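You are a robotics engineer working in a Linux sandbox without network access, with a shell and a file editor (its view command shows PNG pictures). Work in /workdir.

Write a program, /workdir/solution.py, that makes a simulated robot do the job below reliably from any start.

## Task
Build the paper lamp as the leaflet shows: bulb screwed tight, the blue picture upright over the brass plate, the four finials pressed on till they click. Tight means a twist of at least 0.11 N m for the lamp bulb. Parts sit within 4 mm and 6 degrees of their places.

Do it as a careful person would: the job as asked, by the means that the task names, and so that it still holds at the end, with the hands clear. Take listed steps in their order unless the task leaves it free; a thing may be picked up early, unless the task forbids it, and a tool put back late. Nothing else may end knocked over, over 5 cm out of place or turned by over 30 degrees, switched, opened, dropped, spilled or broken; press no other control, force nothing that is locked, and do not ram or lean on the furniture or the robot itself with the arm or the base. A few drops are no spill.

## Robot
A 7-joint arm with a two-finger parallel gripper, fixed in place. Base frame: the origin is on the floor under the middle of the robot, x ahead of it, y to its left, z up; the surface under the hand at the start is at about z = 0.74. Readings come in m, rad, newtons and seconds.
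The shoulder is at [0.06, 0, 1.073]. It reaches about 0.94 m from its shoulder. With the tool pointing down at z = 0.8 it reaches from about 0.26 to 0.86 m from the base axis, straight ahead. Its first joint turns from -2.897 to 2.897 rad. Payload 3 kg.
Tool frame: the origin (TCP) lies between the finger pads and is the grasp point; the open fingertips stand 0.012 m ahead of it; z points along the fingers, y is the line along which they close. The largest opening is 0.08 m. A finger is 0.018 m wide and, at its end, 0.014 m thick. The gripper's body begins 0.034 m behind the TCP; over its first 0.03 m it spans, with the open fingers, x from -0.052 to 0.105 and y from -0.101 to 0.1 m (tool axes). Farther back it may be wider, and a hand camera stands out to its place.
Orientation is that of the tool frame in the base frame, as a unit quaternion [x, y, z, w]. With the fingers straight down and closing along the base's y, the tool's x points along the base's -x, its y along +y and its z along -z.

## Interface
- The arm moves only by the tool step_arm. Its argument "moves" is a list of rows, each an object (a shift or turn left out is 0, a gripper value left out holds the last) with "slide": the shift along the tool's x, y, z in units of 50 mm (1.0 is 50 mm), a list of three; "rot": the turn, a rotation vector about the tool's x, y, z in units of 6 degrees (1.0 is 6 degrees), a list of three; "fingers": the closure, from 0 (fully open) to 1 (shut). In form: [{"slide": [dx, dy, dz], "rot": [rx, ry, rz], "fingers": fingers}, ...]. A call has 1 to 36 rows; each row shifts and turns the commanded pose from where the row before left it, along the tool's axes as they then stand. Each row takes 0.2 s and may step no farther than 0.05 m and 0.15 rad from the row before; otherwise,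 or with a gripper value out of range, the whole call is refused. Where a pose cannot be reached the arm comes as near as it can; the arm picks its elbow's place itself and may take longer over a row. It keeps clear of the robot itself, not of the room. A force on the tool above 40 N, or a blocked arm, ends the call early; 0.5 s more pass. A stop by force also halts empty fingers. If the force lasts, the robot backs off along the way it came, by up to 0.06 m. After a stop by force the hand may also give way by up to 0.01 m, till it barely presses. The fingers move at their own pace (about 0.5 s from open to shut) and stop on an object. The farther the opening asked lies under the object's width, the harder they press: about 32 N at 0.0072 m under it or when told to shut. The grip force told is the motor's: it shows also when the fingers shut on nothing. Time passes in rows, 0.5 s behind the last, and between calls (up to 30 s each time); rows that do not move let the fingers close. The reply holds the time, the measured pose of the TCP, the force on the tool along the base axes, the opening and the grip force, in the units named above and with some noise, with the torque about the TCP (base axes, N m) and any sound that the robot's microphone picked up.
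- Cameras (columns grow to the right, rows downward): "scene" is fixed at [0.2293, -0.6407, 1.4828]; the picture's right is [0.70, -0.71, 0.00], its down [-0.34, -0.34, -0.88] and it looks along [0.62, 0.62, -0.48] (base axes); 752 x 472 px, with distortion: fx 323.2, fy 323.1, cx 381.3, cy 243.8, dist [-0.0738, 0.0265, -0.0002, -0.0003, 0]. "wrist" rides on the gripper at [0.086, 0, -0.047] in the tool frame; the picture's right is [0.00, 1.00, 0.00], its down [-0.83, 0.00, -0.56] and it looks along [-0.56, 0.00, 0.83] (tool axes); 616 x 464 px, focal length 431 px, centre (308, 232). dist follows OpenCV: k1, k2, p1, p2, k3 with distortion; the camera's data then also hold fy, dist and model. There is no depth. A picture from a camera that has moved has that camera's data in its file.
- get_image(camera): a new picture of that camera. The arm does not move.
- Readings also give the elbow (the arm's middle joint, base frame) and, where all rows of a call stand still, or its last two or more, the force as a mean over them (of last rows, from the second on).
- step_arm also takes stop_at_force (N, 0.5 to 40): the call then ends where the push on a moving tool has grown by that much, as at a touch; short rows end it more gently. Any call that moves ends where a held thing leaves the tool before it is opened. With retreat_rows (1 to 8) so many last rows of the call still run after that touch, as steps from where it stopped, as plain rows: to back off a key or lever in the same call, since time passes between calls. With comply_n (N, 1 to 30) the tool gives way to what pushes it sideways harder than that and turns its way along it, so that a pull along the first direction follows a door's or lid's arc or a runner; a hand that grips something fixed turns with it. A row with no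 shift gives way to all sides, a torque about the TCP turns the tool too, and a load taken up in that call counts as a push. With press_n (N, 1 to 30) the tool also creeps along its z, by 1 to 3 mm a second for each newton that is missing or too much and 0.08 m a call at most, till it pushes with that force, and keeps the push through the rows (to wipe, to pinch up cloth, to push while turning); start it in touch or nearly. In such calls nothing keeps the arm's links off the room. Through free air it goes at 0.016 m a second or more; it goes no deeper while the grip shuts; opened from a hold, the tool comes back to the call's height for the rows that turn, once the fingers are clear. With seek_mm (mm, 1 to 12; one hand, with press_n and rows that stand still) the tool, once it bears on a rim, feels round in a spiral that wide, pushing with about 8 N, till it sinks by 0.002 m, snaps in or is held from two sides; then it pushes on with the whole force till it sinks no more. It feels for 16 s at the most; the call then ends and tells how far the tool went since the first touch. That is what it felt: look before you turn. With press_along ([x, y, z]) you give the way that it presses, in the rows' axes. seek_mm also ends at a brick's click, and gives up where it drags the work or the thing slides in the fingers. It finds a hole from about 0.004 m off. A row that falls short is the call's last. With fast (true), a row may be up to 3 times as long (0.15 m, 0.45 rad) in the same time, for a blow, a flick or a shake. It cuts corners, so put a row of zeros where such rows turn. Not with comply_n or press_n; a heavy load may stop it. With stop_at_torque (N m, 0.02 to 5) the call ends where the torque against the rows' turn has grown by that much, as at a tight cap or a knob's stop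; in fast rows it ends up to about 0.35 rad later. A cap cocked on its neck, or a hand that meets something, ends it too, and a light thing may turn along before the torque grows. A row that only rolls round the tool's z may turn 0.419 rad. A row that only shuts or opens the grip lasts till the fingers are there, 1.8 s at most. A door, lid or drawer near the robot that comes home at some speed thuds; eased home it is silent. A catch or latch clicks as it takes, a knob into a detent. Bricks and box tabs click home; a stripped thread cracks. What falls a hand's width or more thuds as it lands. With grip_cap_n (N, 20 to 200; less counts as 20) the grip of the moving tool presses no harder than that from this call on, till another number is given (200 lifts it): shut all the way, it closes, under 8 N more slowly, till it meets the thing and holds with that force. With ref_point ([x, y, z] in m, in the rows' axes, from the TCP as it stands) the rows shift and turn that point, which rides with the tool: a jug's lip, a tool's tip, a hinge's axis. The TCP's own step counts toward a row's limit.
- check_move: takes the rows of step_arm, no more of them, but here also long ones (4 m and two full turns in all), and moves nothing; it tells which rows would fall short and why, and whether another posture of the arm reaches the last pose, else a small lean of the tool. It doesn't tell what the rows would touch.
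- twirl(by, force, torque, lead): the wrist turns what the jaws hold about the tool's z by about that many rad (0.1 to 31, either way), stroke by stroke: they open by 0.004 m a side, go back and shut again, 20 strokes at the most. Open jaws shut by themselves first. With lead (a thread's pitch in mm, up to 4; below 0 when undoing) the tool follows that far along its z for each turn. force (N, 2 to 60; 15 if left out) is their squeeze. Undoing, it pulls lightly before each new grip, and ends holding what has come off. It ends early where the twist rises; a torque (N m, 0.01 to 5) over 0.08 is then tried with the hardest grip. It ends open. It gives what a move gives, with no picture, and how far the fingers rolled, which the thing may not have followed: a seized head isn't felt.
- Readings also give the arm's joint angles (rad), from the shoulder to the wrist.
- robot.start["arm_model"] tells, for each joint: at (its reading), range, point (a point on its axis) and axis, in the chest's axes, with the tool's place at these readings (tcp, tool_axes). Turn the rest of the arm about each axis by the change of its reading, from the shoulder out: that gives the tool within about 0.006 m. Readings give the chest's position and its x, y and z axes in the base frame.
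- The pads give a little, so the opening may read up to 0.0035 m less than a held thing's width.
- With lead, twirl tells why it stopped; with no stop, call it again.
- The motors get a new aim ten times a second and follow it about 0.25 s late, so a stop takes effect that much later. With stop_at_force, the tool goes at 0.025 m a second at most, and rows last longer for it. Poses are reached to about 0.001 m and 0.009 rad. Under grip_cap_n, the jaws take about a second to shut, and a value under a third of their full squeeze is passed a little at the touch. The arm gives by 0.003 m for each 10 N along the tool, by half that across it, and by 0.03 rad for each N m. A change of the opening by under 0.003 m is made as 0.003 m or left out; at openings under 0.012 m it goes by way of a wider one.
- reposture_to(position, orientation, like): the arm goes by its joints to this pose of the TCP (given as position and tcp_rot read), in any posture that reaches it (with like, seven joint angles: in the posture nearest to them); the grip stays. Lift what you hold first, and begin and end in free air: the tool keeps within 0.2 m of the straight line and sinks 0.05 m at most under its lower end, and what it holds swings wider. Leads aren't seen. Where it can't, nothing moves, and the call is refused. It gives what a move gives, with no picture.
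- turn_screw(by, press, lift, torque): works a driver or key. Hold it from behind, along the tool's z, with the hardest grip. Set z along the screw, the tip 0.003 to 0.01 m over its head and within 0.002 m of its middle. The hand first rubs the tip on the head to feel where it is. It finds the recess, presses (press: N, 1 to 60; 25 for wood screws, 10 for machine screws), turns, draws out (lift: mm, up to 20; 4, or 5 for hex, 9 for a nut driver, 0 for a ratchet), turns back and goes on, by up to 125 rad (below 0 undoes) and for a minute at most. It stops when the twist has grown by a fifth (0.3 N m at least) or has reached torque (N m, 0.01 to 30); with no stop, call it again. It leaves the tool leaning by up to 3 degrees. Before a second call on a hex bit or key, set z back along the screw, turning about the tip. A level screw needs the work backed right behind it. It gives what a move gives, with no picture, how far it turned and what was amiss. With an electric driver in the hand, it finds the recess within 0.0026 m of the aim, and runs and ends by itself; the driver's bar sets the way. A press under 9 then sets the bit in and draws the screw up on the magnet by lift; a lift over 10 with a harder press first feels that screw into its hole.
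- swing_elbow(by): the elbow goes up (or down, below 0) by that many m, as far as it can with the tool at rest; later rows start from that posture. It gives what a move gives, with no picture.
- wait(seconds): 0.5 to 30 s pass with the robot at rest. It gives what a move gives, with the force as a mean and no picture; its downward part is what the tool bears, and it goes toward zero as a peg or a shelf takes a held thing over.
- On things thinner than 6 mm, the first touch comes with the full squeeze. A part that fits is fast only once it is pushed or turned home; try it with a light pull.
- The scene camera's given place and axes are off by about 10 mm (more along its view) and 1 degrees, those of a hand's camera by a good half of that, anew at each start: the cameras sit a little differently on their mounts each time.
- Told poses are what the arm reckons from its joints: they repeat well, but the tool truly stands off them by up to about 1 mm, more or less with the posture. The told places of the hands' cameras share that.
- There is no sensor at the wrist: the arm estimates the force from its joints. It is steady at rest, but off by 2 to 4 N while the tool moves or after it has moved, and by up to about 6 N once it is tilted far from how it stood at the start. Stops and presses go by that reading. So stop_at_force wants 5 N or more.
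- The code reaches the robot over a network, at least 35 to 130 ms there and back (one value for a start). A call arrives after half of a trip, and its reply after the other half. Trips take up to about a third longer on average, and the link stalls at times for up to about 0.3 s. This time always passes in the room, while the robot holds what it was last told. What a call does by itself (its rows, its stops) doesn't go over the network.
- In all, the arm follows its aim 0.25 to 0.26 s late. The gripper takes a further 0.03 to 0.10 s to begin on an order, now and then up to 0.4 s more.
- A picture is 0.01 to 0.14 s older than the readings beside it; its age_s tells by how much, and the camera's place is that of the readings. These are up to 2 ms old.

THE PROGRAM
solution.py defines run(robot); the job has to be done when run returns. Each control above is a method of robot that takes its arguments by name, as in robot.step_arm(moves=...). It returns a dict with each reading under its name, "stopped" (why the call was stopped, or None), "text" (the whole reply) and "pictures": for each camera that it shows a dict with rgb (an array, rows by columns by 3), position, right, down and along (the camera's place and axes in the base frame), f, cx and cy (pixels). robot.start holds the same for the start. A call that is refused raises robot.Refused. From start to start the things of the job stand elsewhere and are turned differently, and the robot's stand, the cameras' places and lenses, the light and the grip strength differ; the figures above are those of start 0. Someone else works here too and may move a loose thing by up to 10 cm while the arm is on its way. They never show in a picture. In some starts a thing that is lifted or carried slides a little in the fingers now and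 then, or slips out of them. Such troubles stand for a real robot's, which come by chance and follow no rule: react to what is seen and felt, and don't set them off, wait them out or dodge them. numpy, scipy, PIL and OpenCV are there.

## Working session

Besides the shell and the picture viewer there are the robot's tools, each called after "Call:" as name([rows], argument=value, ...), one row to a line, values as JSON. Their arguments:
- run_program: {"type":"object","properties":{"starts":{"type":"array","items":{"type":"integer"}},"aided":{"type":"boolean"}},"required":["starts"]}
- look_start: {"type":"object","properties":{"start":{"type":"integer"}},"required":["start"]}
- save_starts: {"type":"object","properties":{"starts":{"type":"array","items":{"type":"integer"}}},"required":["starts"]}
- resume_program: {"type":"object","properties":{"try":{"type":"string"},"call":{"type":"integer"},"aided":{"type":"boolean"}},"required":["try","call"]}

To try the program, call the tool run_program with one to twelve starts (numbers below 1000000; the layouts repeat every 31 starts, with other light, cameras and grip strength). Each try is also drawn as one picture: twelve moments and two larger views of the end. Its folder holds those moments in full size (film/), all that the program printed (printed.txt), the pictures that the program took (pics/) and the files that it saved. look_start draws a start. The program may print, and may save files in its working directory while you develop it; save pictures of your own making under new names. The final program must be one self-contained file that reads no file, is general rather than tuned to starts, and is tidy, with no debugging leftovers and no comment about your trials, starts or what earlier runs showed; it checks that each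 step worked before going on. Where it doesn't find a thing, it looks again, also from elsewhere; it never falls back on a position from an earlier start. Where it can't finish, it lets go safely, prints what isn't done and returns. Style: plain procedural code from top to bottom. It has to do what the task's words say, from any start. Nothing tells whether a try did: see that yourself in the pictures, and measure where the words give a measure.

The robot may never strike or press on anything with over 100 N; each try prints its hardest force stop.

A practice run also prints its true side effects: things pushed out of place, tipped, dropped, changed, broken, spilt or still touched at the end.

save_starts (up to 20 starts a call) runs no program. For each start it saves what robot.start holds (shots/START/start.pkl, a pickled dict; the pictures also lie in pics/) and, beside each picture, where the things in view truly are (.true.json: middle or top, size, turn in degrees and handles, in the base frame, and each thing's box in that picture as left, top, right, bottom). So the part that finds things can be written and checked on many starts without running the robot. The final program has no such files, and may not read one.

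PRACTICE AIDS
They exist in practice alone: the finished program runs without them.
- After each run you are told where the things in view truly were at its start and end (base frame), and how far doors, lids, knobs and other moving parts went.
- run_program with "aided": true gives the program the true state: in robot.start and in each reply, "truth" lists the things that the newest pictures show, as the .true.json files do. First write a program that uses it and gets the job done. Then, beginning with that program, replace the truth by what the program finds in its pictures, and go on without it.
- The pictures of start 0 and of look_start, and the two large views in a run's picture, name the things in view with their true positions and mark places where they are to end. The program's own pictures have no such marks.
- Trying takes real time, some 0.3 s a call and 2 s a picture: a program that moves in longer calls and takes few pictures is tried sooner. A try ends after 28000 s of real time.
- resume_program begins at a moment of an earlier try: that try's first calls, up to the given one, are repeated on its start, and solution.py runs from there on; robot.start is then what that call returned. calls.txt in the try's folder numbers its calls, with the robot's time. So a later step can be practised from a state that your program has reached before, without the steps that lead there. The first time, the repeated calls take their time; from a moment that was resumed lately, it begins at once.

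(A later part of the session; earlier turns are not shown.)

```bash
cd /workdir && cat src/00_head.py src/10_plan.py src/20_move.py
```

```text
"""Builds the paper lamp: bulb, four posts, three lattice panels, the picture, the top frame, four finials.

Every pose is a 4 x 4 matrix in the robot's base frame; lengths are in metres and angles in radians.
"""
from contextlib import suppress

import cv2
import numpy as np
from scipy import ndimage
from scipy.spatial.transform import Rotation

X, Y, Z = np.eye(3)
DEG = np.pi / 180
QUARTER = np.pi / 2
TABLE = 0.74
POSTS, PANELS, FINIALS = ([f"{kind}:{index}" for index in range(4)] for kind in ("post", "panel", "finial"))
PARTS = ["bulb", *POSTS, *PANELS, "frame", *FINIALS]

STATE = {}    # the robot, its last reply, the commanded pose and what the hand holds
ARM = {}      # the arm's joint axes and limits
CAMERA = {}   # the wrist camera's mount, the error of that mount and the colour cast
WORLD = {}    # name -> pose of everything on the table; a name is a kind, or "kind:number"
HOMES = {}    # name -> the pose from which a thing was last taken, or where it was last seen
BUILT = {}    # name -> pose relative to the lamp's base, for the parts that are in place
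DICE = np.random.default_rng(0)     # varies the plan when a step is tried again


class Trouble(Exception):
    """A step did not come off; it may be tried again after a new look."""


class NoWay(Trouble):
    """The arm cannot get to a pose without meeting something."""


# ---------------------------------------------------------------- poses

def unit(v):
    return v / np.maximum(np.linalg.norm(v, axis=-1, keepdims=True), 1e-12)


def pose_of(rotation, place):
    pose = np.eye(4)
    pose[:3, :3], pose[:3, 3] = rotation, place
    return pose


def shift(v):
    return pose_of(np.eye(3), v)


def turn(v):
    return pose_of(Rotation.from_rotvec(v).as_matrix(), 0)


def upright(x, y, z, yaw):
    return shift((x, y, z)) @ turn(Z * yaw)


def invert(pose):
    return pose_of(pose[:3, :3].T, -pose[:3, :3].T @ pose[:3, 3])


def apply(pose, points):
    return np.asarray(points) @ pose[:3, :3].T + pose[:3, 3]


def yaw_of(pose):
    return np.arctan2(pose[1, 0], pose[0, 0])


def heading(yaw):
    return np.array([np.cos(yaw), np.sin(yaw), 0])


def wrap(angle, period=2 * np.pi):
    return (angle + period / 2) % period - period / 2


def apart(a, b):
    return np.linalg.norm(a[:3, 3] - b[:3, 3])


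def angle_between(a, b):
    return Rotation.from_matrix(a[:3, :3].T @ b[:3, :3]).magnitude()


def from_above(place, yaw, pitch=0.0):
    """Fingers down and the camera behind them as seen along yaw; pitch swings the fingers ahead."""
    return upright(*place, yaw) @ turn(Y * (np.pi - pitch))


def kind_of(name):
    return name.split(":")[0]


# ---------------------------------------------------------------- the kit

def solid(colour, profile, sides=32, stretch=(1, 1), at=(0, 0)):
    """A body with a regular section round z, from its profile of (height, radius) in millimetres."""
    angles = (np.arange(sides + 1) + 0.5) * 2 * np.pi / sides
    ring = np.stack([np.cos(angles), np.sin(angles)], 1) * stretch / np.cos(np.pi / sides)
    return colour, np.array([[(*(radius * point + at), height) for point in ring] for height, radius in profile]) / 1000


def cuboid(colour, half_x, half_y, low, high, at=(0, 0)):
    return solid(colour, [(low, 0), (low, 1), (high, 1), (high, 0)], 4, (half_x, half_y), at)


CORNERS = np.array([(-1, -1), (1, -1), (1, 1), (-1, 1)])
GLOBE = [(47 - 19 * np.cos(angle), 19 * np.sin(angle)) for angle in np.linspace(62, 180, 11) * DEG]

# The base, the racks and the block have their origin on top, a post where its shoulder rests, the others
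# at their bottom. The brass plate and the face of a panel look along -y; a post's grooves open to +x and +y.
SOLIDS = {
    "base": [cuboid("dark", 80, 80, -30, 0), solid("white", [(0, 16.2), (21, 16.2), (21, 0)]),
             *(cuboid("black", 6.4, 6.4, -0.1, 0, 60 * corner) for corner in CORNERS)],
    "post": [cuboid("dark", 10, 10, 0, 160), solid("wood", [(160, 4), (178, 4), (183, 1.75), (183, 0)]),
             cuboid("wood", 6, 6, -16, 0)],
    "panel": [cuboid("wood", 54, 2.5, 0, 158)],
    "frame": [solid("dark", [(6, 46), (0, 46), (0, 75), (12, 75), (12, 46), (6, 46)], 4), cuboid("dark", 72, 7, 46, 58),
              cuboid("dark", 6, 6, 12, 46, (58, 0)), cuboid("dark", 6, 6, 12, 46, (-58, 0))],
    "finial": [solid("brass", [(0, 0), (0, 9), (13.5, 9), (16.5, 6.3), (21.5, 8.7), (26, 7.7), (30.5, 3), (33.5, 0)])],
    "bulb": [solid("white", [(19, 9), *GLOBE]), solid("steel", [(0, 0), (0, 6), (2, 8.3), (19, 8.3)])],
    "post rack": [cuboid("wood", 22.5, 100, -24, 0)],
    "panel rack": [cuboid("wood", 67.5, 95, -28, 0)],
    "block": [cuboid("wood", 25, 25, -24, 0)],
    "leaflet": [cuboid("white", 211, 2, 0, 300)],
    "table": [cuboid("table", 2000, 2000, -200, 0)],
    "unseen": [cuboid("table", 500, 1000, 0, 265)],     # stands for all things until they have been seen
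    "lamp": [cuboid("table", 92, 92, 0, 265)],          # stands for the finished lamp when planning ahead
}
SHAPES = {kind: [((grid.max((0, 1)) + grid.min((0, 1))) / 2, np.ptp(grid, axis=(0, 1)) / 2) for _, grid in solids]
          for kind, solids in SOLIDS.items()}
SLOTS = (-0.075, -0.025, 0.025, 0.075)
CARRIES = {"base": BUILT, "post rack": {name: shift((0, y, 0)) for name, y in zip(POSTS, SLOTS)},
           "panel rack": {name: shift((0, y, -0.022)) for name, y in zip(PANELS, SLOTS)}}

# The hand without its fingers, as boxes (centre, half sizes): body (two), flange, knob, cable, plug, camera and stalk.
HAND = [((0, 0, -0.052), (0.021, 0.102, 0.018)), ((0, 0, -0.085), (0.03, 0.098, 0.017)),
        ((0, 0, -0.16), (0.046, 0.032, 0.06)), ((0, -0.06, -0.125), (0.027, 0.03, 0.025)),
        ((0, 0.066, -0.11), (0.012, 0.03, 0.012)), ((-0.04, 0, -0.067), (0.013, 0.018, 0.023)),
        ((0.092, 0, -0.057), (0.019, 0.017, 0.02)), ((0.055, 0, -0.075), (0.03, 0.007, 0.02))]
# The last two links as balls (centre, radius), from the middle of the wrist: y is the axis of joint 6, z that of joint 5 or 7.
FOREARM = np.array([(0, 30, 0, 54), (0, 80, 0, 52), (0, 88, -40, 46), (0, 88, -80, 42), (0, 78, -125, 40), (0, 50, -175, 48),
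                    (0, 0, -220, 62), (0, 0, -275, 62), (0, 0, -330, 62)]) / 1000
WRIST = np.array([(0, 0, 0, 50), (-44, 0, 0, 50), (-88, 0, -37, 47), (-88, 0, 0, 47), (-88, 0, 40, 47), (-88, 0, 80, 47)]) / 1000


def with_parts(name, pose):
    """The poses of a thing and of the parts that it carries, by name."""
    return {name: pose, **{part: pose @ seat for part, seat in CARRIES.get(name, {}).items()}}


def forget(name):
    """Takes a thing, and what it carries, off the table as it is known."""
    if name in WORLD:
        HOMES[name] = WORLD[name]
    for part in with_parts(name, np.eye(4)):
        WORLD.pop(part, None)


def finger_shape(opening):
    return [box for side in (1, -1) for box in (((0, side * (opening / 2 + 0.007), 0), (0.009, 0.007, 0.012)),
                                                ((0, side * (opening / 2 + 0.012), -0.023), (0.0105, 0.012, 0.011)))]


# ---------------------------------------------------------------- reach and clearance

def load_arm(start):
    model, chest = start["arm_model"], pose_of(np.array(start["chest axes"]).T, start["chest position"])
    tool = Rotation.from_matrix(np.array(model["tool_axes"]).T).as_matrix()
    ARM.update(at=np.array(model["at"]), limits=np.array(model["range"]), points=apply(chest, model["point"]),
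               axes=unit(np.array(model["axis"]) @ chest[:3, :3].T), tool=chest @ pose_of(tool, model["tcp"]))


def forward(joints):
    """The tool poses, joint places and joint axes for rows of joint angles."""
    moved, points, axes = np.tile(np.eye(4), (len(joints), 1, 1)), [], []
    for axis, point, angle in zip(ARM["axes"], ARM["points"], (joints - ARM["at"]).T[..., None, None]):
        points.append(moved[:, :3, :3] @ point + moved[:, :3, 3])
        axes.append(moved[:, :3, :3] @ axis)
        cross = np.cross(np.eye(3), axis)
        moved[:, :3, :3] = moved[:, :3, :3] @ (np.eye(3) + np.sin(angle) * cross + (1 - np.cos(angle)) * (cross @ cross))
        moved[:, :3, 3] = points[-1] - moved[:, :3, :3] @ point
    return moved @ ARM["tool"], np.stack(points, 1), np.stack(axes, 1)


def inverse(poses, joints, rounds=12, relax=False):
    """Joint angles for tool poses, from the given ones on; relax also brings the elbow upright."""
    low, high = ARM["limits"].T
    for count in range(rounds):
        tool, points, axes = forward(joints)
        swing = Rotation.from_matrix(poses[:, :3, :3] @ tool[:, :3, :3].transpose(0, 2, 1)).as_rotvec()
        error = np.hstack([poses[:, :3, 3] - tool[:, :3, 3], 0.3 * swing])[..., None]
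        rate = np.concatenate([np.cross(axes, tool[:, None, :3, 3] - points), 0.3 * axes], 2)
        pull = (joints * [0, 0, -0.3, 0, -0.05, 0, 0] * (relax and count < rounds - 5))[..., None]
        step = pull + rate @ np.linalg.solve(rate.transpose(0, 2, 1) @ rate + 2e-4 * np.eye(6),
                                             error - rate.transpose(0, 2, 1) @ pull)
        joints = joints + step[..., 0] * np.minimum(1, 0.5 / (np.abs(step).max(1) + 1e-9))
        joints[:, :6] = np.clip(joints[:, :6], low[:6], high[:6])
    return joints, np.linalg.norm(error[..., 0], axis=1)


def postures(paths):
    """For paths of tool poses (count, length, 4, 4): the best joint angles along each, and their cost."""
    low, high = ARM["limits"].T
    twists = (0, 1.5, -1.5)
    poses = np.concatenate([paths] * len(twists))
    joints = np.tile([0, 0.3, 0, 2.0, 0, 0.8, 0], (len(poses), 1))
    joints[:, 0] = np.arctan2(poses[:, 0, 1, 3], poses[:, 0, 0, 3])
    joints[:, 4] = np.repeat(twists, len(paths))
    off = forward(joints)[0][:, :3, :3].transpose(0, 2, 1) @ poses[:, 0, :3, :3]
    joints[:, 6] = np.arctan2(off[:, 1, 0] - off[:, 0, 1], off[:, 0, 0] + off[:, 1, 1])
    joints, worst = inverse(poses[:, 0], joints, 26, relax=True)
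    middle = (low[6] + high[6]) / 2
    joints[:, 6] = middle + wrap(joints[:, 6] - middle)
    along = [joints]
    for index in range(1, paths.shape[1]):
        joints, error = inverse(poses[:, index], joints, 9)
        along.append(joints)
        worst = np.maximum(worst, error)
    along = np.stack(along, 1)
    room = np.minimum(along - low, high - along).min((1, 2))
    room = np.minimum(room, along[..., 3].min(1) - 0.53)      # the elbow is straight at about 0.47
    room = np.minimum(room, 1 - np.abs(along[..., 2]).max(1))       # and should stay above the arm
    cost = 0.1 * np.abs(along[:, 0, [2, 4]]).sum(1) + 0.3 * np.ptp(along, axis=1).max(1) + 2 * np.maximum(0.45 - room, 0)
    cost = np.where((worst < 0.001) & (room > 0.1), cost, np.inf).reshape(len(twists), -1)
    best, each = cost.argmin(0), np.arange(len(paths))
    return along[best * len(paths) + each], cost[best, each]


def boxes_of(shape, poses):
    """The poses (..., boxes, 4, 4) and half sizes of a shape's boxes."""
    return poses[..., None, :, :] @ np.array([shift(centre) for centre, _ in shape]), np.array([half for _, half in shape])


def world_boxes(skip=()):
    parts = [boxes_of(SHAPES[kind_of(name)], pose) for name, pose in WORLD.items() if name not in skip]
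    return np.concatenate([part[0] for part in parts]), np.concatenate([part[1] for part in parts])


def gaps(poses, halves, skip):
    """For boxes (count, boxes, 4, 4): how far each stays from the things on the table (5 cm at most)."""
    fixed, sizes = world_boxes(skip)
    centres = np.einsum("oji,nboj->nboi", fixed[:, :3, :3], poses[:, :, None, :3, 3] - fixed[:, :3, 3])
    rough = np.linalg.norm(np.maximum(np.abs(centres) - sizes, 0), axis=-1) - np.linalg.norm(halves, axis=1)[:, None]
    index, box, other = np.nonzero(rough < 0.05)
    own = (fixed[other, :3, :3].transpose(0, 2, 1) @ poses[index, box, :3, :3]).transpose(0, 2, 1)
    crossed = unit(np.cross(own[:, :, None], np.eye(3)).reshape(-1, 9, 3) + 1e-7 * X)
    axes = np.concatenate([np.broadcast_to(np.eye(3), own.shape), own, crossed], 1)
    spaces = (np.abs(axes @ centres[index, box, other, :, None]) - np.abs(axes) @ sizes[other, :, None]
              - np.abs(axes @ own.transpose(0, 2, 1)) @ halves[box, :, None])
    result = np.full(poses.shape[:2], 0.05)
    np.minimum.at(result, (index, box), spaces.max((1, 2)))
    return result


def hand_gap(tools, opening, skip=(), load=None):
    """The clearance of the hand, and of a load (name, pose in the hand). Fingers may come closer than the rest."""
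    gap = gaps(*boxes_of(finger_shape(opening) + HAND, tools), skip)
    gap = np.minimum(5 * gap[:, :4].min(1), gap[:, 4:].min(1))
    if load:
        gap = np.minimum(gap, gaps(*boxes_of(SHAPES[kind_of(load[0])], tools @ load[1]), skip).min(1))
    return gap


def distances(points, names):
    """How far each point (..., 3) lies from the nearest of some things."""
    poses, halves = world_boxes([name for name in WORLD if name not in names])
    local = np.einsum("bji,...bj->...bi", poses[:, :3, :3], points[..., None, :] - poses[:, :3, 3])
    return np.linalg.norm(np.maximum(np.abs(local) - halves, 0), axis=-1).min(-1)


def arm_gap(joints, skip=()):
    """The clearance of the forearm and the wrist; it counts for less, as their shape is known less well."""
    _, points, axes = forward(joints)
    centres = [points[:, None, 5] + balls[:, :3] @ np.stack([np.cross(axes[:, 5], along), axes[:, 5], along], 1)
               for balls, along in ((FOREARM, axes[:, 4]), (WRIST, axes[:, 6]))]
    return 0.8 * (distances(np.hstack(centres), set(WORLD) - set(skip)) - np.r_[FOREARM[:, 3], WRIST[:, 3]]).min(1)


def rate_paths(paths, opening, skip=(), load=None):
    """The joint angles and a cost for each path of tool poses; the cost is infinite if it is blocked or out of reach."""
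    paths = np.array(paths)
    gap = hand_gap(paths.reshape(-1, 4, 4), opening, skip, load).reshape(paths.shape[:2]).min(1)
    joints, cost = np.zeros(paths.shape[:2] + (7,)), np.full(len(paths), np.inf)
    free = np.flatnonzero(gap > 0.003)
    if len(free):
        joints[free], cost[free] = postures(paths[free])
        gap[free] = np.minimum(gap[free], arm_gap(joints[free].reshape(-1, 7), skip).reshape(len(free), -1).min(1))
    cost += 60 * np.maximum(0.015 - gap, 0) + 0.2 * STATE["attempt"] * DICE.random(len(paths))
    return joints, np.where(gap > 0.003, cost, np.inf)


def best_path(paths, penalties, opening, skip=(), load=None):
    """The index of the best of several paths, and the joint angles along it."""
    joints, cost = rate_paths(paths, opening, skip, load)
    best = int(np.argmin(cost + penalties))
    if np.isinf(cost[best]):
        raise NoWay("the hand has no free way")
    return best, joints[best]


# ---------------------------------------------------------------- moving

def call(control, **arguments):
    """Calls one of the robot's controls, and sees that the load is still in the hand."""
    try:
        STATE["reply"] = getattr(STATE["robot"], control)(**arguments)
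    except STATE["robot"].Refused as refusal:
        raise NoWay(f"the robot refused a move ({refusal})")
    STATE["snapped"] |= "snap" in STATE["reply"]["text"]
    if STATE["load"] and opening() < 0.5 * STATE["width"]:
        name, STATE["load"], STATE["aim"] = STATE["load"][0], None, measured()
        if opening() > 0.003:       # it may still hang by a thinner part
            nudge(-Z * 0.025, 0.002, stop_at_force=5)
        fingers(STATE["open"])
        raise Trouble(f"the {kind_of(name)} slipped out of the fingers")
    return STATE["reply"]


def measured():
    return pose_of(Rotation.from_quat(STATE["reply"]["tcp_rot"]).as_matrix(), STATE["reply"]["position"])


def opening():
    return STATE["reply"]["grip_width"]


def slide(goal, step=0.025, **options):
    """Moves the tool in a straight line, step metres to a row. Tells whether it got there unstopped."""
    start = STATE["aim"]
    way = goal[:3, 3] - start[:3, 3]
    swing = Rotation.from_matrix(start[:3, :3].T @ goal[:3, :3]).as_rotvec()
    count = int(max(np.linalg.norm(way) / step, np.linalg.norm(swing) / min(4 * step, 0.12))) + 1
    rows = [{"slide": (way / count / 0.05 @ (start @ turn(swing * row / count))[:3, :3]).tolist(),
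             "rot": (swing / count / (6 * DEG)).tolist()} for row in range(count)]
    for first in range(0, count, 36):
        stopped = call("step_arm", moves=rows[first:first + 36], **options)["stopped"]
        if stopped:
            break
    arrived = not stopped and np.linalg.norm(measured()[:3, 3] - goal[:3, 3]) < 0.004
    STATE["aim"] = goal if arrived else measured()
    return arrived


def nudge(way, step=0.025, **options):
    return slide(shift(way) @ STATE["aim"], step, **options)


def fingers(width, **options):
    call("step_arm", moves=[{"fingers": float(np.clip(1 - width / 0.08, 0, 1))}], **options)
    return opening()


def sweep(start, end):
    return np.linspace(start, end, int(np.abs(end - start).max() / 0.04) + 3)


def sweep_gap(chain):
    """The clearance of the arm as it swings from posture to posture."""
    joints = np.vstack([sweep(*leg) for leg in zip(chain, chain[1:])])
    return min(hand_gap(forward(joints)[0], opening(), load=STATE["load"]).min(), arm_gap(joints).min())


def levelled(start, end):
    """A chain of postures from start to end that keeps the tool from sinking under both."""
    chain = np.linspace(start, end, 2 + int(np.abs(end - start).max() / 0.5))
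    tools = forward(chain)[0]
    tools[:, 2, 3] = np.maximum(tools[:, 2, 3], tools[[0, -1], 2, 3].min())
    return np.clip(inverse(tools, chain)[0], *ARM["limits"].T)


def raised(joints, height):
    """A posture with the tool raised to a height, and drawn aside if need be; None if there is no free way up."""
    pose = forward(joints[None])[0][0]
    if pose[2, 3] > height - 0.02:
        return joints
    asides = np.array([np.zeros(3)] + [size * heading(yaw) for size in (0.03, 0.07, 0.12, 0.18) for yaw in np.arange(8) * 45 * DEG])
    lines = np.array([[shift((aside + Z * (height - pose[2, 3])) * part) @ pose for part in np.linspace(0, 1, 16)] for aside in asides])
    results, errors = inverse(lines[:, -1], np.tile(joints, (len(lines), 1)), 15)
    room = np.minimum(results - ARM["limits"][:, 0], ARM["limits"][:, 1] - results).min(1)
    usable = np.flatnonzero((errors < 0.002) & (results[:, 3] > 0.75) & (room > 0.06))
    if not len(usable):
        return None
    gap = hand_gap(lines[usable].reshape(-1, 4, 4), opening(), load=STATE["load"]).reshape(len(usable), -1)
    free = gap.min(1) > np.minimum(gap[:, 0] - 0.001, 0.002)
    cost = np.linalg.norm(asides[usable], axis=1) + 10 * np.maximum(np.minimum(gap[:, 0], 0.012) - gap.min(1), 0)
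    return results[usable[np.where(free, cost, np.inf).argmin()]] if free.any() else None


def route(start, end):
    """A chain of postures from over start to over end, as low as may be, along which the arm can swing freely."""
    over, best, best_gap = [start, end], None, 0.006
    wanted_gap = min(0.008 + 0.04 * np.abs(end - start).max(), 0.03)
    for height in (0, 0.86, 0.92, 0.98, 1.04, 1.1, 1.16, 1.22, 1.3):
        for index, joints in enumerate((start, end)):
            higher = raised(joints, height)
            over[index] = over[index] if higher is None else higher
        for chain in (list(over), levelled(*over)):
            gap = sweep_gap(chain)
            if gap > wanted_gap:
                return chain
            if gap > best_gap:
                best, best_gap = chain, gap
    if best is None:
        raise NoWay("the arm has no free route")
    return best


def swing_to(end, pose=None, halvings=4):
    """Goes to a posture by the joints; in halves if the tool would stray from the straight line, or the robot finds no way."""
    start = np.array(STATE["reply"]["joint angles"])
    tools = forward(sweep(start, end))[0]
    places, pose = tools[:, :3, 3], tools[-1] if pose is None else pose
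    stray = np.linalg.norm(places - np.linspace(places[0], places[-1], len(places)), axis=1).max()
    if stray < 0.12 and places[:, 2].min() > min(places[0, 2], places[-1, 2]) - 0.03:
        with suppress(NoWay):
            stopped = call("reposture_to", position=pose[:3, 3].tolist(), like=end.tolist(),
                           orientation=Rotation.from_matrix(pose[:3, :3]).as_quat().tolist())["stopped"]
            STATE["aim"] = measured() if stopped else pose
            if stopped and apart(measured(), pose) > 0.01:
                raise Trouble(f"the arm was stopped on its way ({stopped})")
            return
    if halvings == 0:
        raise NoWay("the robot finds no way to swing its arm")
    swing_to((start + end) / 2, None, halvings - 1)
    swing_to(end, pose, halvings - 1)


def travel(pose, joints):
    """Brings the tool through free air to a pose, with these joint angles."""
    start = np.array(STATE["reply"]["joint angles"])
    chain = route(start, joints)
    rise, fall = np.diff(forward(np.array([start, chain[0], joints, chain[-1]]))[0][:, :3, 3], axis=0)[::2]
    if np.linalg.norm(rise) > 0.001:
        nudge(rise, 0.04)
    for posture in chain[1:-1]:
        swing_to(posture)
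    swing_to(chain[-1], shift(fall) @ pose)
    if np.linalg.norm(fall) > 0.001 and not slide(pose, 0.03) and STATE["reply"]["stopped"]:
        raise Trouble("the hand met something on its way down")
```

```bash
cd /workdir && cat src/30_see.py src/40_stock.py
```

```text
# ---------------------------------------------------------------- pictures

# What each material looks like beside the table: (brightness, warmth, likeness to mahogany).
PALETTE = {"black": (0, 0, 1), "dark": (0.25, 0, 1), "steel": (0.5, -0.2, 0), "brass": (0.6, 1, 0), "wood": (1, 1, 0),
           "table": (1, 0, 0), "white": (1.6, -0.3, 0)}


def ramp(values, low, high):
    return np.clip((values - low) / (high - low), 0, 1)


def look():
    """A new picture of the wrist camera, with its colours taken relative to the table's."""
    call("wait", seconds=0.7)
    picture = STATE["robot"].get_image(camera="wrist")["pictures"]["wrist"]
    rgb = cv2.GaussianBlur(picture["rgb"].astype(np.float32), (0, 0), 0.8)
    rgb /= CAMERA.setdefault("cast", unit(np.median(rgb[:340].reshape(-1, 3), 0)))
    red, green, blue = (rgb / np.percentile(rgb.mean(2), 65)).transpose(2, 0, 1)
    total = red + green + blue + 0.15
    dark = ramp((red - 1.6 * green + 0.6 * blue) / total, 0.02, 0.045)
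    sombre = np.maximum(dark, ramp(total, 0.65, 0.45))
    return {"told": camera_pose(picture), "focal": picture["f"], "centre": np.array([picture["cx"], picture["cy"]]) - 0.5,
            "tool": camera_pose(picture) @ invert(CAMERA["mount"]), "opening": opening(), "load": STATE["load"],
            "tones": np.dstack([total / 3, 1.5 * (red - blue), sombre]), "dark": dark, "sombre": sombre,
            "wood": ramp((green - blue) / total, 0.02, 0.05) * ramp(red - blue, 0.1, 0.2) * (1 - dark),
            "brass": ramp((green - blue) / total, 0.06, 0.15) * ramp(red - blue, 0.1, 0.25),
            "white": ramp((blue - red) / total, 0, 0.06) * ramp(total, 1.5, 3), "blue": ramp((blue - red) / total, 0.04, 0.12)}


def camera_pose(picture):
    axes = np.array([picture["right"], picture["down"], picture["along"]]).T
    return pose_of(Rotation.from_matrix(axes).as_matrix(), picture["position"])


def eye_of(view):
    return view["told"] @ CAMERA["error"]


def project(view, points):
    local = apply(invert(eye_of(view)), points)
    return view["centre"] + view["focal"] * local[..., :2] / np.maximum(local[..., 2:], 1e-3)


def sample(image, pixels):
    pixels = np.clip(pixels, -9, 9999).astype(np.float32)
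    return cv2.remap(image, pixels[..., 0], pixels[..., 1], cv2.INTER_LINEAR, borderMode=cv2.BORDER_REPLICATE)


def in_picture(view, pixels, margin=4):
    return ((pixels > margin) & (pixels < np.array(view["dark"].shape[::-1]) - margin)).all(-1)


def scenery(view, things):
    """The boxes of the known things, the load and the fingers, with some things put elsewhere or (None) left out.

    Returns their poses, half sizes and colours, and for each the name of its thing and its number there.
    """
    load = {view["load"][0]: view["tool"] @ view["load"][1]} if view["load"] else {}
    things = {name: pose for name, pose in {**WORLD, **load, **things}.items() if pose is not None and kind_of(name) in CREASES}
    parts = [boxes_of(SHAPES[kind_of(name)], pose) for name, pose in things.items()]
    parts.append(boxes_of(finger_shape(view["opening"]), view["tool"]))
    owners = [(name, index) for name in things for index in range(len(SOLIDS[kind_of(name)]))]
    colours = [PALETTE[SOLIDS[kind_of(name)][index][0]] for name, index in owners] + [PALETTE["black"]] * 4
    return np.concatenate([part[0] for part in parts]), np.concatenate([part[1] for part in parts]), np.array(colours), owners


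def first_hit(view, boxes, points, own=None):
    """Follows the rays to points: how far beyond each it meets a box other than its own, and that box's colour."""
    poses, halves, colours, _ = boxes
    eye = eye_of(view)[:3, 3]
    starts = np.einsum("bji,bj->bi", poses[:, :3, :3], eye - poses[:, :3, 3])
    ways = (unit(points - eye) @ poses[:, :3, :3]).transpose(1, 0, 2) + 1e-12
    enter = ((-np.sign(ways) * halves - starts) / ways).max(2)
    leave = ((np.sign(ways) * halves - starts) / ways).min(2)
    depth = np.where((enter < leave) & (leave > 0), enter, np.inf)
    if own is not None:
        depth[np.arange(len(points)), own] = np.inf
    beyond = depth.min(1) - np.linalg.norm(points - eye, axis=1)
    return beyond, np.where(np.isinf(beyond)[:, None], PALETTE["table"], colours[depth.argmin(1)])


def face_values(view, image, name, face, across, up):
    """An image's values on a grid over a thing's face (which looks along -y), masked where the view misses it."""
    xs, zs = np.meshgrid(across, up)
    points = apply(face, np.dstack([xs, 0 * xs, zs]))
    pixels = project(view, points)
    seen = first_hit(view, scenery(view, {name: None}), points.reshape(-1, 3))[0].reshape(xs.shape) > 0
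    seen &= in_picture(view, pixels) & (unit(points - eye_of(view)[:3, 3]) @ face[:3, 1] > 0.2)
    return np.ma.array(sample(image, pixels), mask=~seen)


# ---------------------------------------------------------------- fitting a thing's outline

def creases(solids):
    """Points along the convex edges: place, stretch of edge, the normals of the two faces, and the solid's number."""
    rows = []
    for index, (_, grid) in enumerate(solids):
        faces = unit(np.cross(grid[:-1, 1:] - grid[1:, :-1], grid[1:, 1:] - grid[:-1, :-1]))
        for edges in ((grid[1:-1, :-1], grid[1:-1, 1:], faces[1:], faces[:-1]),
                      (grid[:-1, :-1], grid[1:, :-1], np.roll(faces, 1, 1), faces)):
            for start, end, left, right in zip(*(array.reshape(-1, 3) for array in edges)):
                if np.cross(left, right) @ (end - start) > 1e-7:
                    count = int(np.linalg.norm(end - start) / 0.004) + 1
                    stretch = (end - start) / count
                    rows += [(*(start + stretch * (k + 0.5)), *stretch, *left, *right, index) for k in range(count)]
    return np.split(np.array(rows), [3, 6, 9, 12], 1)


CREASES = {kind: creases(solids) for kind, solids in SOLIDS.items() if solids[0][0] != "table"}


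def outline(view, things):
    """The outline of some things where it should show: points, outward normals in the picture, contrasts, pixel lengths."""
    boxes, eye, rows = scenery(view, things), eye_of(view), []
    for name, pose in things.items():
        points, stretches, left, right, solids = CREASES[kind_of(name)]
        rays = points - apply(invert(pose), eye[:3, 3])
        rim = ((left * rays).sum(1) > 0) != ((right * rays).sum(1) > 0)
        outward = unit(np.cross(stretches[rim], rays[rim]))
        outward *= np.sign((outward * (left + right)[rim]).sum(1))[:, None]
        rows.append(np.c_[apply(pose, points[rim]), stretches[rim] @ pose[:3, :3].T, outward @ pose[:3, :3].T,
                          solids[rim] + boxes[3].index((name, 0))])
    rows = np.vstack(rows)
    points, stretches, outward, own = np.split(rows[in_picture(view, project(view, rows[:, :3]))], [3, 6, 9], 1)
    own = own[:, 0].astype(int)
    beyond, behind = first_hit(view, boxes, points + 0.0015 * outward, own)
    contrasts = boxes[2][own] - behind
    shows = (beyond > -0.0015) & (np.linalg.norm(contrasts, axis=1) > 0.1)
    if view["load"] and view["load"][0] in things:
        contrasts[np.isinf(beyond)] = 0
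    lengths = np.linalg.norm(project(view, points + stretches) - project(view, points), axis=1)
    return points[shows], unit(outward[shows] @ eye[:3, :2]), contrasts[shows], lengths[shows]


def pad_outline(view):
    """Like outline, for the black pads on the fingers: their ends, and the seams where they meet the fingers."""
    ends = [(0.009, side * (view["opening"] / 2 + y), 0.0099, 0, -1) for side in (1, -1) for y in np.linspace(0.003, 0.007, 6)]
    seams = [(0.009, side * (view["opening"] / 2 + 0.00935), z, side, 0) for side in (1, -1) for z in np.linspace(0.002, 0.006, 6)]
    rows = np.array(ends + seams)
    rows = rows[in_picture(view, project(view, apply(view["tool"], rows[:, :3])))]
    return apply(view["tool"], rows[:, :3]), rows[:, 3:], np.tile(-X, (len(rows), 1)), np.full(len(rows), 12.0)


def find_edges(view, pixels, normals, contrasts, reach):
    """How far along its normal each pixel's edge lies, and how sure that edge is (0 to 1)."""
    steps = np.arange(-round(reach) - 1.5, round(reach) + 1.6, 0.5)
    line, aside = pixels[:, None] + steps[:, None] * normals[:, None], normals[:, None, ::-1] * (1.2, -1.2)
    tones = sum(sample(view["tones"], line + side * aside) for side in (-1, 0, 1)) / 3
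    # The likeness to mahogany tells wood from shadow when far off; brightness places the edge more exactly.
    weights, drops = (1, 1, 3 if reach > 3 else 0.1), tones[:, :-4] - tones[:, 4:]
    drop = np.where(contrasts.any(1)[:, None], (drops * unit(contrasts * weights)[:, None]).sum(2), np.linalg.norm(drops[..., :2], axis=2))
    steps, each = steps[2:-2], np.arange(len(pixels))
    best = 1 + (drop * np.exp(-0.5 * (steps / reach) ** 2))[:, 1:-1].argmax(1)
    for _ in range(3):
        before, peak, after = drop[each, best - 1], drop[each, best], drop[each, best + 1]
        offsets = steps[best] + 0.25 * np.clip((before - after) / np.minimum(before - 2 * peak + after, -1e-9), -2, 2)
        best = np.clip(best + np.argmax([before, peak, after], 0) - 1, 1, len(steps) - 2)
    return offsets, ramp(peak / (tones[each, best, 0] + 0.15), 0.03, 0.12) * (peak >= np.maximum(before, after))


def edge_rows(view, edges, spread, pivot):
    """A row for each outline point: its rates for shifts and turns of the things (6) and of the camera (6) and for a
    swelling of the outline, then the offset to its edge, the sureness, the length and the reach.

    All are in grains: a grain is a pixel far off and 0.4 mm close by, which is how well an edge can be told.
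    """
    points, normals, contrasts, lengths = edges
    if not len(points):
        return np.zeros((0, 17))
    eye = eye_of(view)
    local = apply(invert(eye), points)
    grain = np.hypot(1, 0.0004 * view["focal"] / local[:, 2:])
    grains_per_metre = view["focal"] / local[:, 2:] / grain
    reach = np.clip(spread * np.median(grains_per_metre), 2.5, 40)
    offsets, sure = find_edges(view, project(view, points), normals * grain, contrasts, reach)
    seen = np.c_[normals, -(normals * local[:, :2]).sum(1) / local[:, 2]] * grains_per_metre
    pull = seen @ eye[:3, :3].T @ pivot[:3, :3]
    return np.c_[pull, np.cross(apply(invert(pivot), points), pull), -seen, -np.cross(local, seen), np.ones(len(points)),
                 offsets, sure, lengths / grain[:, 0], np.full(len(points), reach)]


def fit(views, name, pose, freedom, spread, pivot=None, mount_freedom=(0,) * 6):
    """Draws a thing's outline onto the edges in the views, from up to spread metres off.

    freedom gives the likely shifts and turns in the pivot's axes (the thing's own, if left out), and
    mount_freedom those of the camera on its mount, for which the finger pads count too once they are
    within reach. Returns the pose, the share of the outline that was found, and the found length in grains.
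    """
    pivot = pose if pivot is None else pivot
    start, error, change = pose, CAMERA["error"], np.zeros(13)
    stiffness = np.diag(np.maximum(np.r_[freedom, mount_freedom, 0.3], 1e-7) ** -2.0)
    for count in range(int(np.log2(spread / 0.001) * 1.5) + 2):
        things = with_parts(name, pose)
        rows = np.vstack([edge_rows(view, outline(view, things), spread * 0.63 ** count, pivot @ shift(change[:3])) for view in views])
        if any(mount_freedom) and spread < 0.01:
            pads = np.vstack([edge_rows(view, pad_outline(view), spread * 0.63 ** count, pivot) for view in views])
            pads[:, :6] = pads[:, 12] = 0
            rows = np.vstack([rows] + 3 * [pads])
        rates, (offsets, sure, lengths, reach), step = rows[:, :13], rows[:, 13:].T, np.zeros(13)
        change[12] = 0
        for scale in np.geomspace(1, 0.25, 5):
            weights = sure * np.minimum(lengths, 6) / 6 / (1 + ((offsets - rates @ step) / (scale * reach)) ** 2) ** 2
            step = np.linalg.solve(rates.T @ (rates * weights[:, None]) + stiffness,
                                   rates.T @ (weights * offsets) - stiffness @ change)
        change += step
        pose = pivot @ shift(change[:3]) @ turn(change[3:6]) @ invert(pivot) @ start
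        CAMERA["error"] = error @ shift(change[6:9]) @ turn(change[9:12])
    found = lengths @ (sure * ramp(np.abs(offsets - rates @ step), 2, 1))
    return pose, found / max(lengths.sum(), 1), found


# ---------------------------------------------------------------- searching the table

# How each thing rests on the table: the colour and the half sizes of its plan, the height of that plan,
# its pose over the middle of the plan, and the number of turns that look alike in the plan but not in outline.
RESTS = {
    "base": ("dark", (0.08, 0.08), 0.033, shift(Z * 0.033), [0]),
    "frame": ("dark", (0.075, 0.075), 0.012, np.eye(4), [0, 90]),
    "post rack": ("wood", (0.0225, 0.1), 0.024, shift(Z * 0.024), [0]),
    "panel rack": ("wood", (0.0675, 0.095), 0.028, shift(Z * 0.028), [0]),
    "block": ("wood", (0.025, 0.025), 0.024, shift(Z * 0.024), [0]),
    "leaflet": ("white", (0.215, 0.02), 0, shift(-Y * 0.02) @ turn(-X * 27 * DEG), [0]),
    "finial": ("brass", (0.015, 0.008), 0.009, shift((-0.015, 0, 0.009)) @ turn(Y * QUARTER), [0, 180]),
    "bulb": ("white", (0.016, 0.016), 0.019, shift(Z * 0.019) @ turn(Y * 75 * DEG) @ shift(-Z * 0.047), range(0, 360, 30)),
}
ON_TABLE = (0.01, 0.01, 0.00005, 0, 0, 0.3)          # the freedom of a thing that may have moved
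STEADY = (0.0003, 0.0003, 0.00005, 0, 0, 0.003)      # and of one that should not have


def open_ground(view, name):
    """The mask of the pixels that no known thing but the named one covers."""
    mask = np.ones(view["dark"].shape, np.float32)
    poses, halves, _, _ = scenery(view, dict.fromkeys(with_parts(name, np.eye(4))))
    for pose, half in zip(poses, halves):
        corners = apply(pose, np.array([(*corner, side) for corner in CORNERS for side in (-1, 1)]) * (half + 0.002))
        if apply(invert(eye_of(view)), corners)[:, 2].min() > 0.01:
            cv2.fillConvexPoly(mask, cv2.convexHull(project(view, corners).round().astype(np.int32)), 0)
    return mask


def likely_places(views, name, count):
    """Matches a thing's plan with the table as seen from above; returns the best places, each as a level pose."""
    colour, half, height = RESTS[kind_of(name)][:3]
    cell = 0.002 if max(half) < 0.03 else 0.004
    xs, ys = np.meshgrid(np.arange(0.25, 1.15, cell), np.arange(-0.7, 0.9, cell), indexing="ij")
    grid, values, seen = np.dstack([xs, ys, 0 * xs + TABLE + height]), 0, 1e-6
    for view in views:
        pixels = project(view, grid)
        weight = sample(open_ground(view, name), pixels) * in_picture(view, pixels, 0)
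        values, seen = values + weight * sample(view[colour], pixels), seen + weight
    plan, size = (values / seen).astype(np.float32), int(np.hypot(*half) / cell) + 7
    offsets = np.dstack(np.mgrid[-size:size + 1, -size:size + 1]) * cell
    period = 2 * np.pi if name == "leaflet" else QUARTER if half[0] == half[1] else np.pi
    yaws, scores = np.arange(0, period, min(0.4, 1.5 * cell / max(half))), []
    for yaw in yaws:
        local = offsets @ turn(Z * yaw)[:2, :2]
        outside = (np.abs(local) - half).max(2)
        if name == "frame":
            outside = np.maximum(outside, 0.046 - np.abs(local).max(2))
        inner, outer = outside < 0, (outside > cell) & (outside < 5 * cell)
        if name == "leaflet":
            outer &= local[..., 1] < half[1]
        scores.append(cv2.filter2D(plan, -1, inner / inner.sum() - outer / outer.sum()))
    best = np.max(scores, 0) * (np.hypot(xs, ys) < 1.07)
    peaks = np.argwhere((best == ndimage.maximum_filter(best, 11)) & (best > 0.15))
    peaks = sorted(map(tuple, peaks), key=lambda peak: -best[peak])[:count]
    return [upright(xs[peak], ys[peak], TABLE, yaws[np.argmax([score[peak] for score in scores])]) for peak in peaks]


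def fit_resting(views, name, place):
    """Fits a thing that rests at about this place, in each of the turns that its plan leaves open."""
    _, half, _, rest, turns = RESTS[kind_of(name)]
    spread = 0.005 + 0.08 * max(half)
    return max((fit(views, name, place @ turn(Z * angle * DEG) @ rest, ON_TABLE, spread, shift(place[:3, 3]))
                for angle in turns), key=lambda result: result[2])
# ---------------------------------------------------------------- looking round

def aimed(eye, target, yaw):
    """The tool pose that has the camera at eye and looking at target, with the top of the picture towards yaw."""
    along = unit(np.subtract(target, eye))
    right = unit(np.cross(along, heading(yaw)))
    return pose_of(np.c_[right, np.cross(along, right), along], eye) @ invert(CAMERA["mount"])


def look_from(tools, penalties=0):
    """Takes a picture from the best of some tool poses; the list is empty if the arm can take none of them."""
    try:
        index, joints = best_path([[tool] for tool in tools], penalties, opening(), load=STATE["load"])
        travel(tools[index], joints[0])
    except NoWay:
        return []
    return [look()]


def look_at(target, side, slope, distance):
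    """Looks down at a point from about the given side (a yaw) and slope; upright hands are preferred."""
    choices = [(side + swing * DEG, slope + rise * DEG, roll * DEG)
               for swing in (0, -30, 30) for rise in (0, 12) for roll in (0, 45, -45, 80, -80, 135, -135, 180)]
    tools = [aimed(target + distance * (np.cos(up) * heading(yaw) + np.sin(up) * Z), target, yaw + roll)
             for yaw, up, roll in choices]
    return look_from(tools, np.array([abs(yaw - side) + 2 * (up - slope) + 0.6 * abs(roll) for yaw, up, roll in choices]))


def survey():
    """Pictures of the whole table from high above, from other viewpoints at each new attempt."""
    views = []
    for radius, bearing in ((0.52, 16), (0.54, -20), (0.78, -26), (0.8, -6), (0.8, 13), (0.8, 33), (0.62, 47)):
        yaw = (bearing + wrap(7 * STATE["attempt"], 18)) * DEG
        views += look_from([aimed(radius * heading(yaw) + (1.3 - drop) * Z, 1.06 * radius * heading(yaw) + TABLE * Z, yaw + roll)
                            for drop in (0, 0.08) for roll in (0, -0.5, 0.5)], np.array([0, 0.3, 0.3, 1, 1.3, 1.3]))
    return views


def search(name, views):
    """Looks for a thing on the table in the views, and more closely where they leave doubt. Tells whether it was found."""
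    forget(name)
    finds, places, half = [], likely_places(views, name, 10), np.array([*RESTS[kind_of(name)][1], 0])
    reach = np.maximum(half, 0.2 * half.max())
    beside = [place @ shift(part * reach * way) for place in places[:4 if name == "panel rack" else 1]
              for part in (0.3, 0.6) for way in (X, -X, Y, -Y)]
    for place in places + beside:
        pose, share, length = fit_resting(views, name, place)
        if share > 0.45 and length > 50 and gaps(*boxes_of(SHAPES[kind_of(name)], pose[None]), ("table", "unseen")).min() > -0.008:
            finds.append((share * length, pose))
            if share > 0.75 and length > 400:
                break
    for evidence, pose in sorted(finds, key=lambda find: -find[0])[:3]:
        WORLD.update(with_parts(name, pose))
        if evidence > 250 or follow(name, look_at(pose[:3, 3], np.pi, 78 * DEG, 0.33)):
            return True
        forget(name)
    return False


def follow(name, views, spread=0.006, freedom=ON_TABLE):
    """Corrects the place of a thing that rests about where it was. Tells whether it is there."""
    if not views:
        return False
    pose, share, length = fit(views, name, WORLD[name], freedom, spread, shift(WORLD[name][:3, 3]))
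    if share > 0.5 and length > 30:
        WORLD.update(with_parts(name, pose))
    return share > 0.5 and length > 30


def expect(name, views, spread=0.006):
    """Follows a thing that has to be there."""
    if not follow(name, views, spread):
        forget(name)
        raise Trouble(f"the {kind_of(name)} is not where it should be")


def calibrate(views):
    """Finds the base and, by seeing it from all round, the error of the camera's mount. Returns the new views."""
    places = likely_places(views, "base", 1)
    if not places:
        raise Trouble("the base is not to be seen")
    base = places[0] @ RESTS["base"][3]
    sides = [(yaw_of(base) + side * QUARTER, 56 * DEG) for side in range(4)] + [(np.arctan2(base[1, 3], base[0, 3]), 88 * DEG)]
    near = [view for side, slope in sides for view in look_at(base[:3, 3], side, slope, 0.38)]
    for spread, used in ((0.025, near), (0.008, near + views)):
        base = fit(used, "base", base, (0.02, 0.02, 0.0001, 0, 0, 0.1), spread, None, (0.01,) * 3 + (0.012,) * 3)[0]
    if len(near) < 4 or min(fit([view], "base", base, (0.001,) * 3 + (0,) * 3, 0.001)[1] for view in near) < 0.45:
        CAMERA["error"] = np.eye(4)
        raise Trouble("the views of the base do not agree")
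    WORLD["base"] = base
    return near


def colour_share(views, colour, name, face, across, up):
    """How much of a patch on a face has a colour; nan if the views do not show it."""
    values = np.ma.concatenate([face_values(view, view[colour], name, face, across, up) for view in views])
    return values.mean() if values.count() > 0.4 * len(across) * len(up) else np.nan


def stripes(view, name, face):
    """How strongly a post's face is striped lengthwise, from -1 to 1; 0 if the view does not show it."""
    rows = np.ma.compress_rows(face_values(view, view["tones"][..., 0].copy(), name, face,
                                           np.linspace(-0.0055, 0.0055, 12), np.linspace(0.04, 0.15, 50)))
    return np.clip((np.ptp(rows.mean(0)) / rows.mean() - 0.4) / 0.2, -1, 1) if len(rows) > 15 else 0


def turn_to_match(name, signs, pattern):
    """Turns a square thing by quarters so that the signs seen on its sides (-1 to 1) match a pattern."""
    scores = np.array([np.roll(pattern, count) @ np.nan_to_num(np.clip(signs, -1, 1)) for count in range(4)])
    WORLD[name] = WORLD[name] @ turn(Z * scores.argmax() * QUARTER)
    return np.diff(np.sort(scores))[-1] > 1.5


def faces_of(name, half):
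    return [WORLD[name] @ turn(Z * side * QUARTER) @ shift(-Y * half) for side in range(4)]


def find_plate(views):
    for side in range(4):
        shares = np.array([colour_share(views, "sombre", "base", face, np.linspace(-0.025, 0.025, 20), np.linspace(-0.02, -0.01, 5))
                           for face in faces_of("base", 0.08)])
        if turn_to_match("base", (0.6 - shares) / 0.2, (1, -1, -1, -1)):
            return
        views = views + look_at(WORLD["base"][:3, 3], yaw_of(WORLD["base"]) + (side - 1.3) * QUARTER, 45 * DEG, 0.3)
    raise Trouble("the brass plate is not to be seen")


def find_grooves():
    """Turns each post so that its two grooved faces are where they are seen."""
    views, rack = [], WORLD["post rack"]
    near, signs = yaw_of(rack) + np.pi * (rack[:3, 0] @ rack[:3, 3] > 0), np.zeros((4, 4))
    for side, distance in ((45, 0.3), (-45, 0.3), (35, 0.24), (-35, 0.24), (135, 0.3), (-135, 0.3)):
        for view in look_at(apply(rack, Z * 0.09), near + side * DEG, 45 * DEG, distance):
            if follow("post rack", [view]):
                views.append(view)
                signs += [[stripes(view, name, face) for face in faces_of(name, 0.01)] for name in POSTS]
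        if len(views) > 1 and follow("post rack", views) and all([turn_to_match(name, sign, (-1, 1, 1, -1))
                                                                  for name, sign in zip(POSTS, signs)]):
            return
    raise Trouble("the grooves of the posts are not to be made out")


def find_picture():
    """Turns the panels' faces to the robot, as they stand in their rack, and finds the blue one."""
    rack, views = WORLD["panel rack"], []
    WORLD.update(with_parts("panel rack", rack @ turn(Z * np.pi * (rack[:3, 1] @ rack[:3, 3] < 0))))
    for side, slope in ((-90, 50), (-60, 65), (90, 60)):
        views += look_at(apply(rack, Z * 0.09), yaw_of(WORLD["panel rack"]) + side * DEG, slope * DEG, 0.34)
        shares = np.nan_to_num([np.fmax(*(colour_share(views, "blue", name, face, np.linspace(-0.04, 0.04, 12), np.linspace(0.1, 0.14, 8))
                                          for face in faces_of(name, 0)[::2])) for name in PANELS]) if views else np.zeros(4)
        if np.diff(np.sort(shares))[-1] > 0.3:
            STATE["picture"] = PANELS[shares.argmax()]
            return
    raise Trouble("the blue picture is not to be seen")


def ground_covered():
    """Points a centimetre apart where there surely is table: the rectangle round the kit, square to the fixed racks."""
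    rack = WORLD["post rack"]
    corners = apply(invert(rack), np.vstack([apply(WORLD[name], np.c_[CORNERS * SHAPES[name][0][1][:2], np.zeros(4)])
                                             for name in ("leaflet", "frame", "panel rack", "post rack", "block", "base")]))
    low, high = corners.min(0) + 0.03, corners.max(0) - 0.03
    return apply(rack, np.mgrid[low[0]:high[0]:0.01, low[1]:high[1]:0.01, :1].reshape(3, -1).T) * (1, 1, 0)


def take_stock():
    """Calibrates the camera and finds everything on the table."""
    for name in [name for name in WORLD if kind_of(name) in CREASES]:
        del WORLD[name]
    WORLD["unseen"] = shift((0.83, 0, TABLE))
    fingers(0.05)
    views = survey()
    views += calibrate(views)
    for name in ("leaflet", "frame", "panel rack", "post rack", "block", "bulb", *FINIALS):
        if not search(name, views):
            raise Trouble(f"the {kind_of(name)} is not to be seen")
        if name == "post rack":
            del WORLD["unseen"]
    STATE["ground"] = ground_covered()
    find_plate(views)
    find_grooves()
    find_picture()


def find_again(name, views):
    """Looks for a thing where it was last, and then all over the table."""
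    home = WORLD[name] = HOMES[name]
    near = look_at(apply(home, SHAPES[kind_of(name)][0][0]), np.pi, 70 * DEG, 0.33)
    if kind_of(name) in RESTS:
        found = (follow(name, near, 0.012) if on_table(name, home) else not inspect([name])) or search(name, views + near)
    else:
        found = sits_right(name, views + near, 0.015)
    if not found:
        forget(name)
        HOMES[name] = home
    elif name == "base":
        base = WORLD["base"] @ turn(Z * QUARTER * round((yaw_of(home) - yaw_of(WORLD["base"])) / QUARTER))
        WORLD.update(with_parts("base", base))


def look_again():
    """Finds the loose things anew, after one of them was not where it should be."""
    views = survey()
    for name in ("base", "frame", "bulb", *FINIALS):
        if name in WORLD and name not in BUILT and not (on_table(name, WORLD[name]) and follow(name, views)):
            forget(name)
    for name in ("base", *PARTS):
        if name not in WORLD and name not in BUILT:
            find_again(name, views)
    if "base" not in WORLD:
        raise Trouble("the base is not to be seen")


def sits_right(name, views, play=0.005):
    """Whether the views show a part in its seat of the lamp, or in its rack."""
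    pose, share, length = fit(views, name, WORLD[name], (0.001,) * 3 + (play,) * 3, 0.002 + 0.2 * play)
    return share > 0.5 and length > 25 and apart(pose, WORLD[name]) < 0.004


def inspect(names):
    """Looks at the lamp from side after side till some parts have shown in their seats. Returns those that are missing."""
    missing = set()
    for side, slope in ((180, 62), (125, 55), (235, 55), (180, 40)):
        views = look_at(apply(WORLD["base"], Z * (0.1 if len(BUILT) > 1 else 0)), side * DEG, slope * DEG, 0.36)
        if views:
            names = [name for name in names if not sits_right(name, views)] if follow("base", views) else names
            missing |= {name for name in names if outline(views[0], {name: WORLD[name]})[3].sum() > 40}
        if not names:
            break
    return [name for name in names if name in missing]
```

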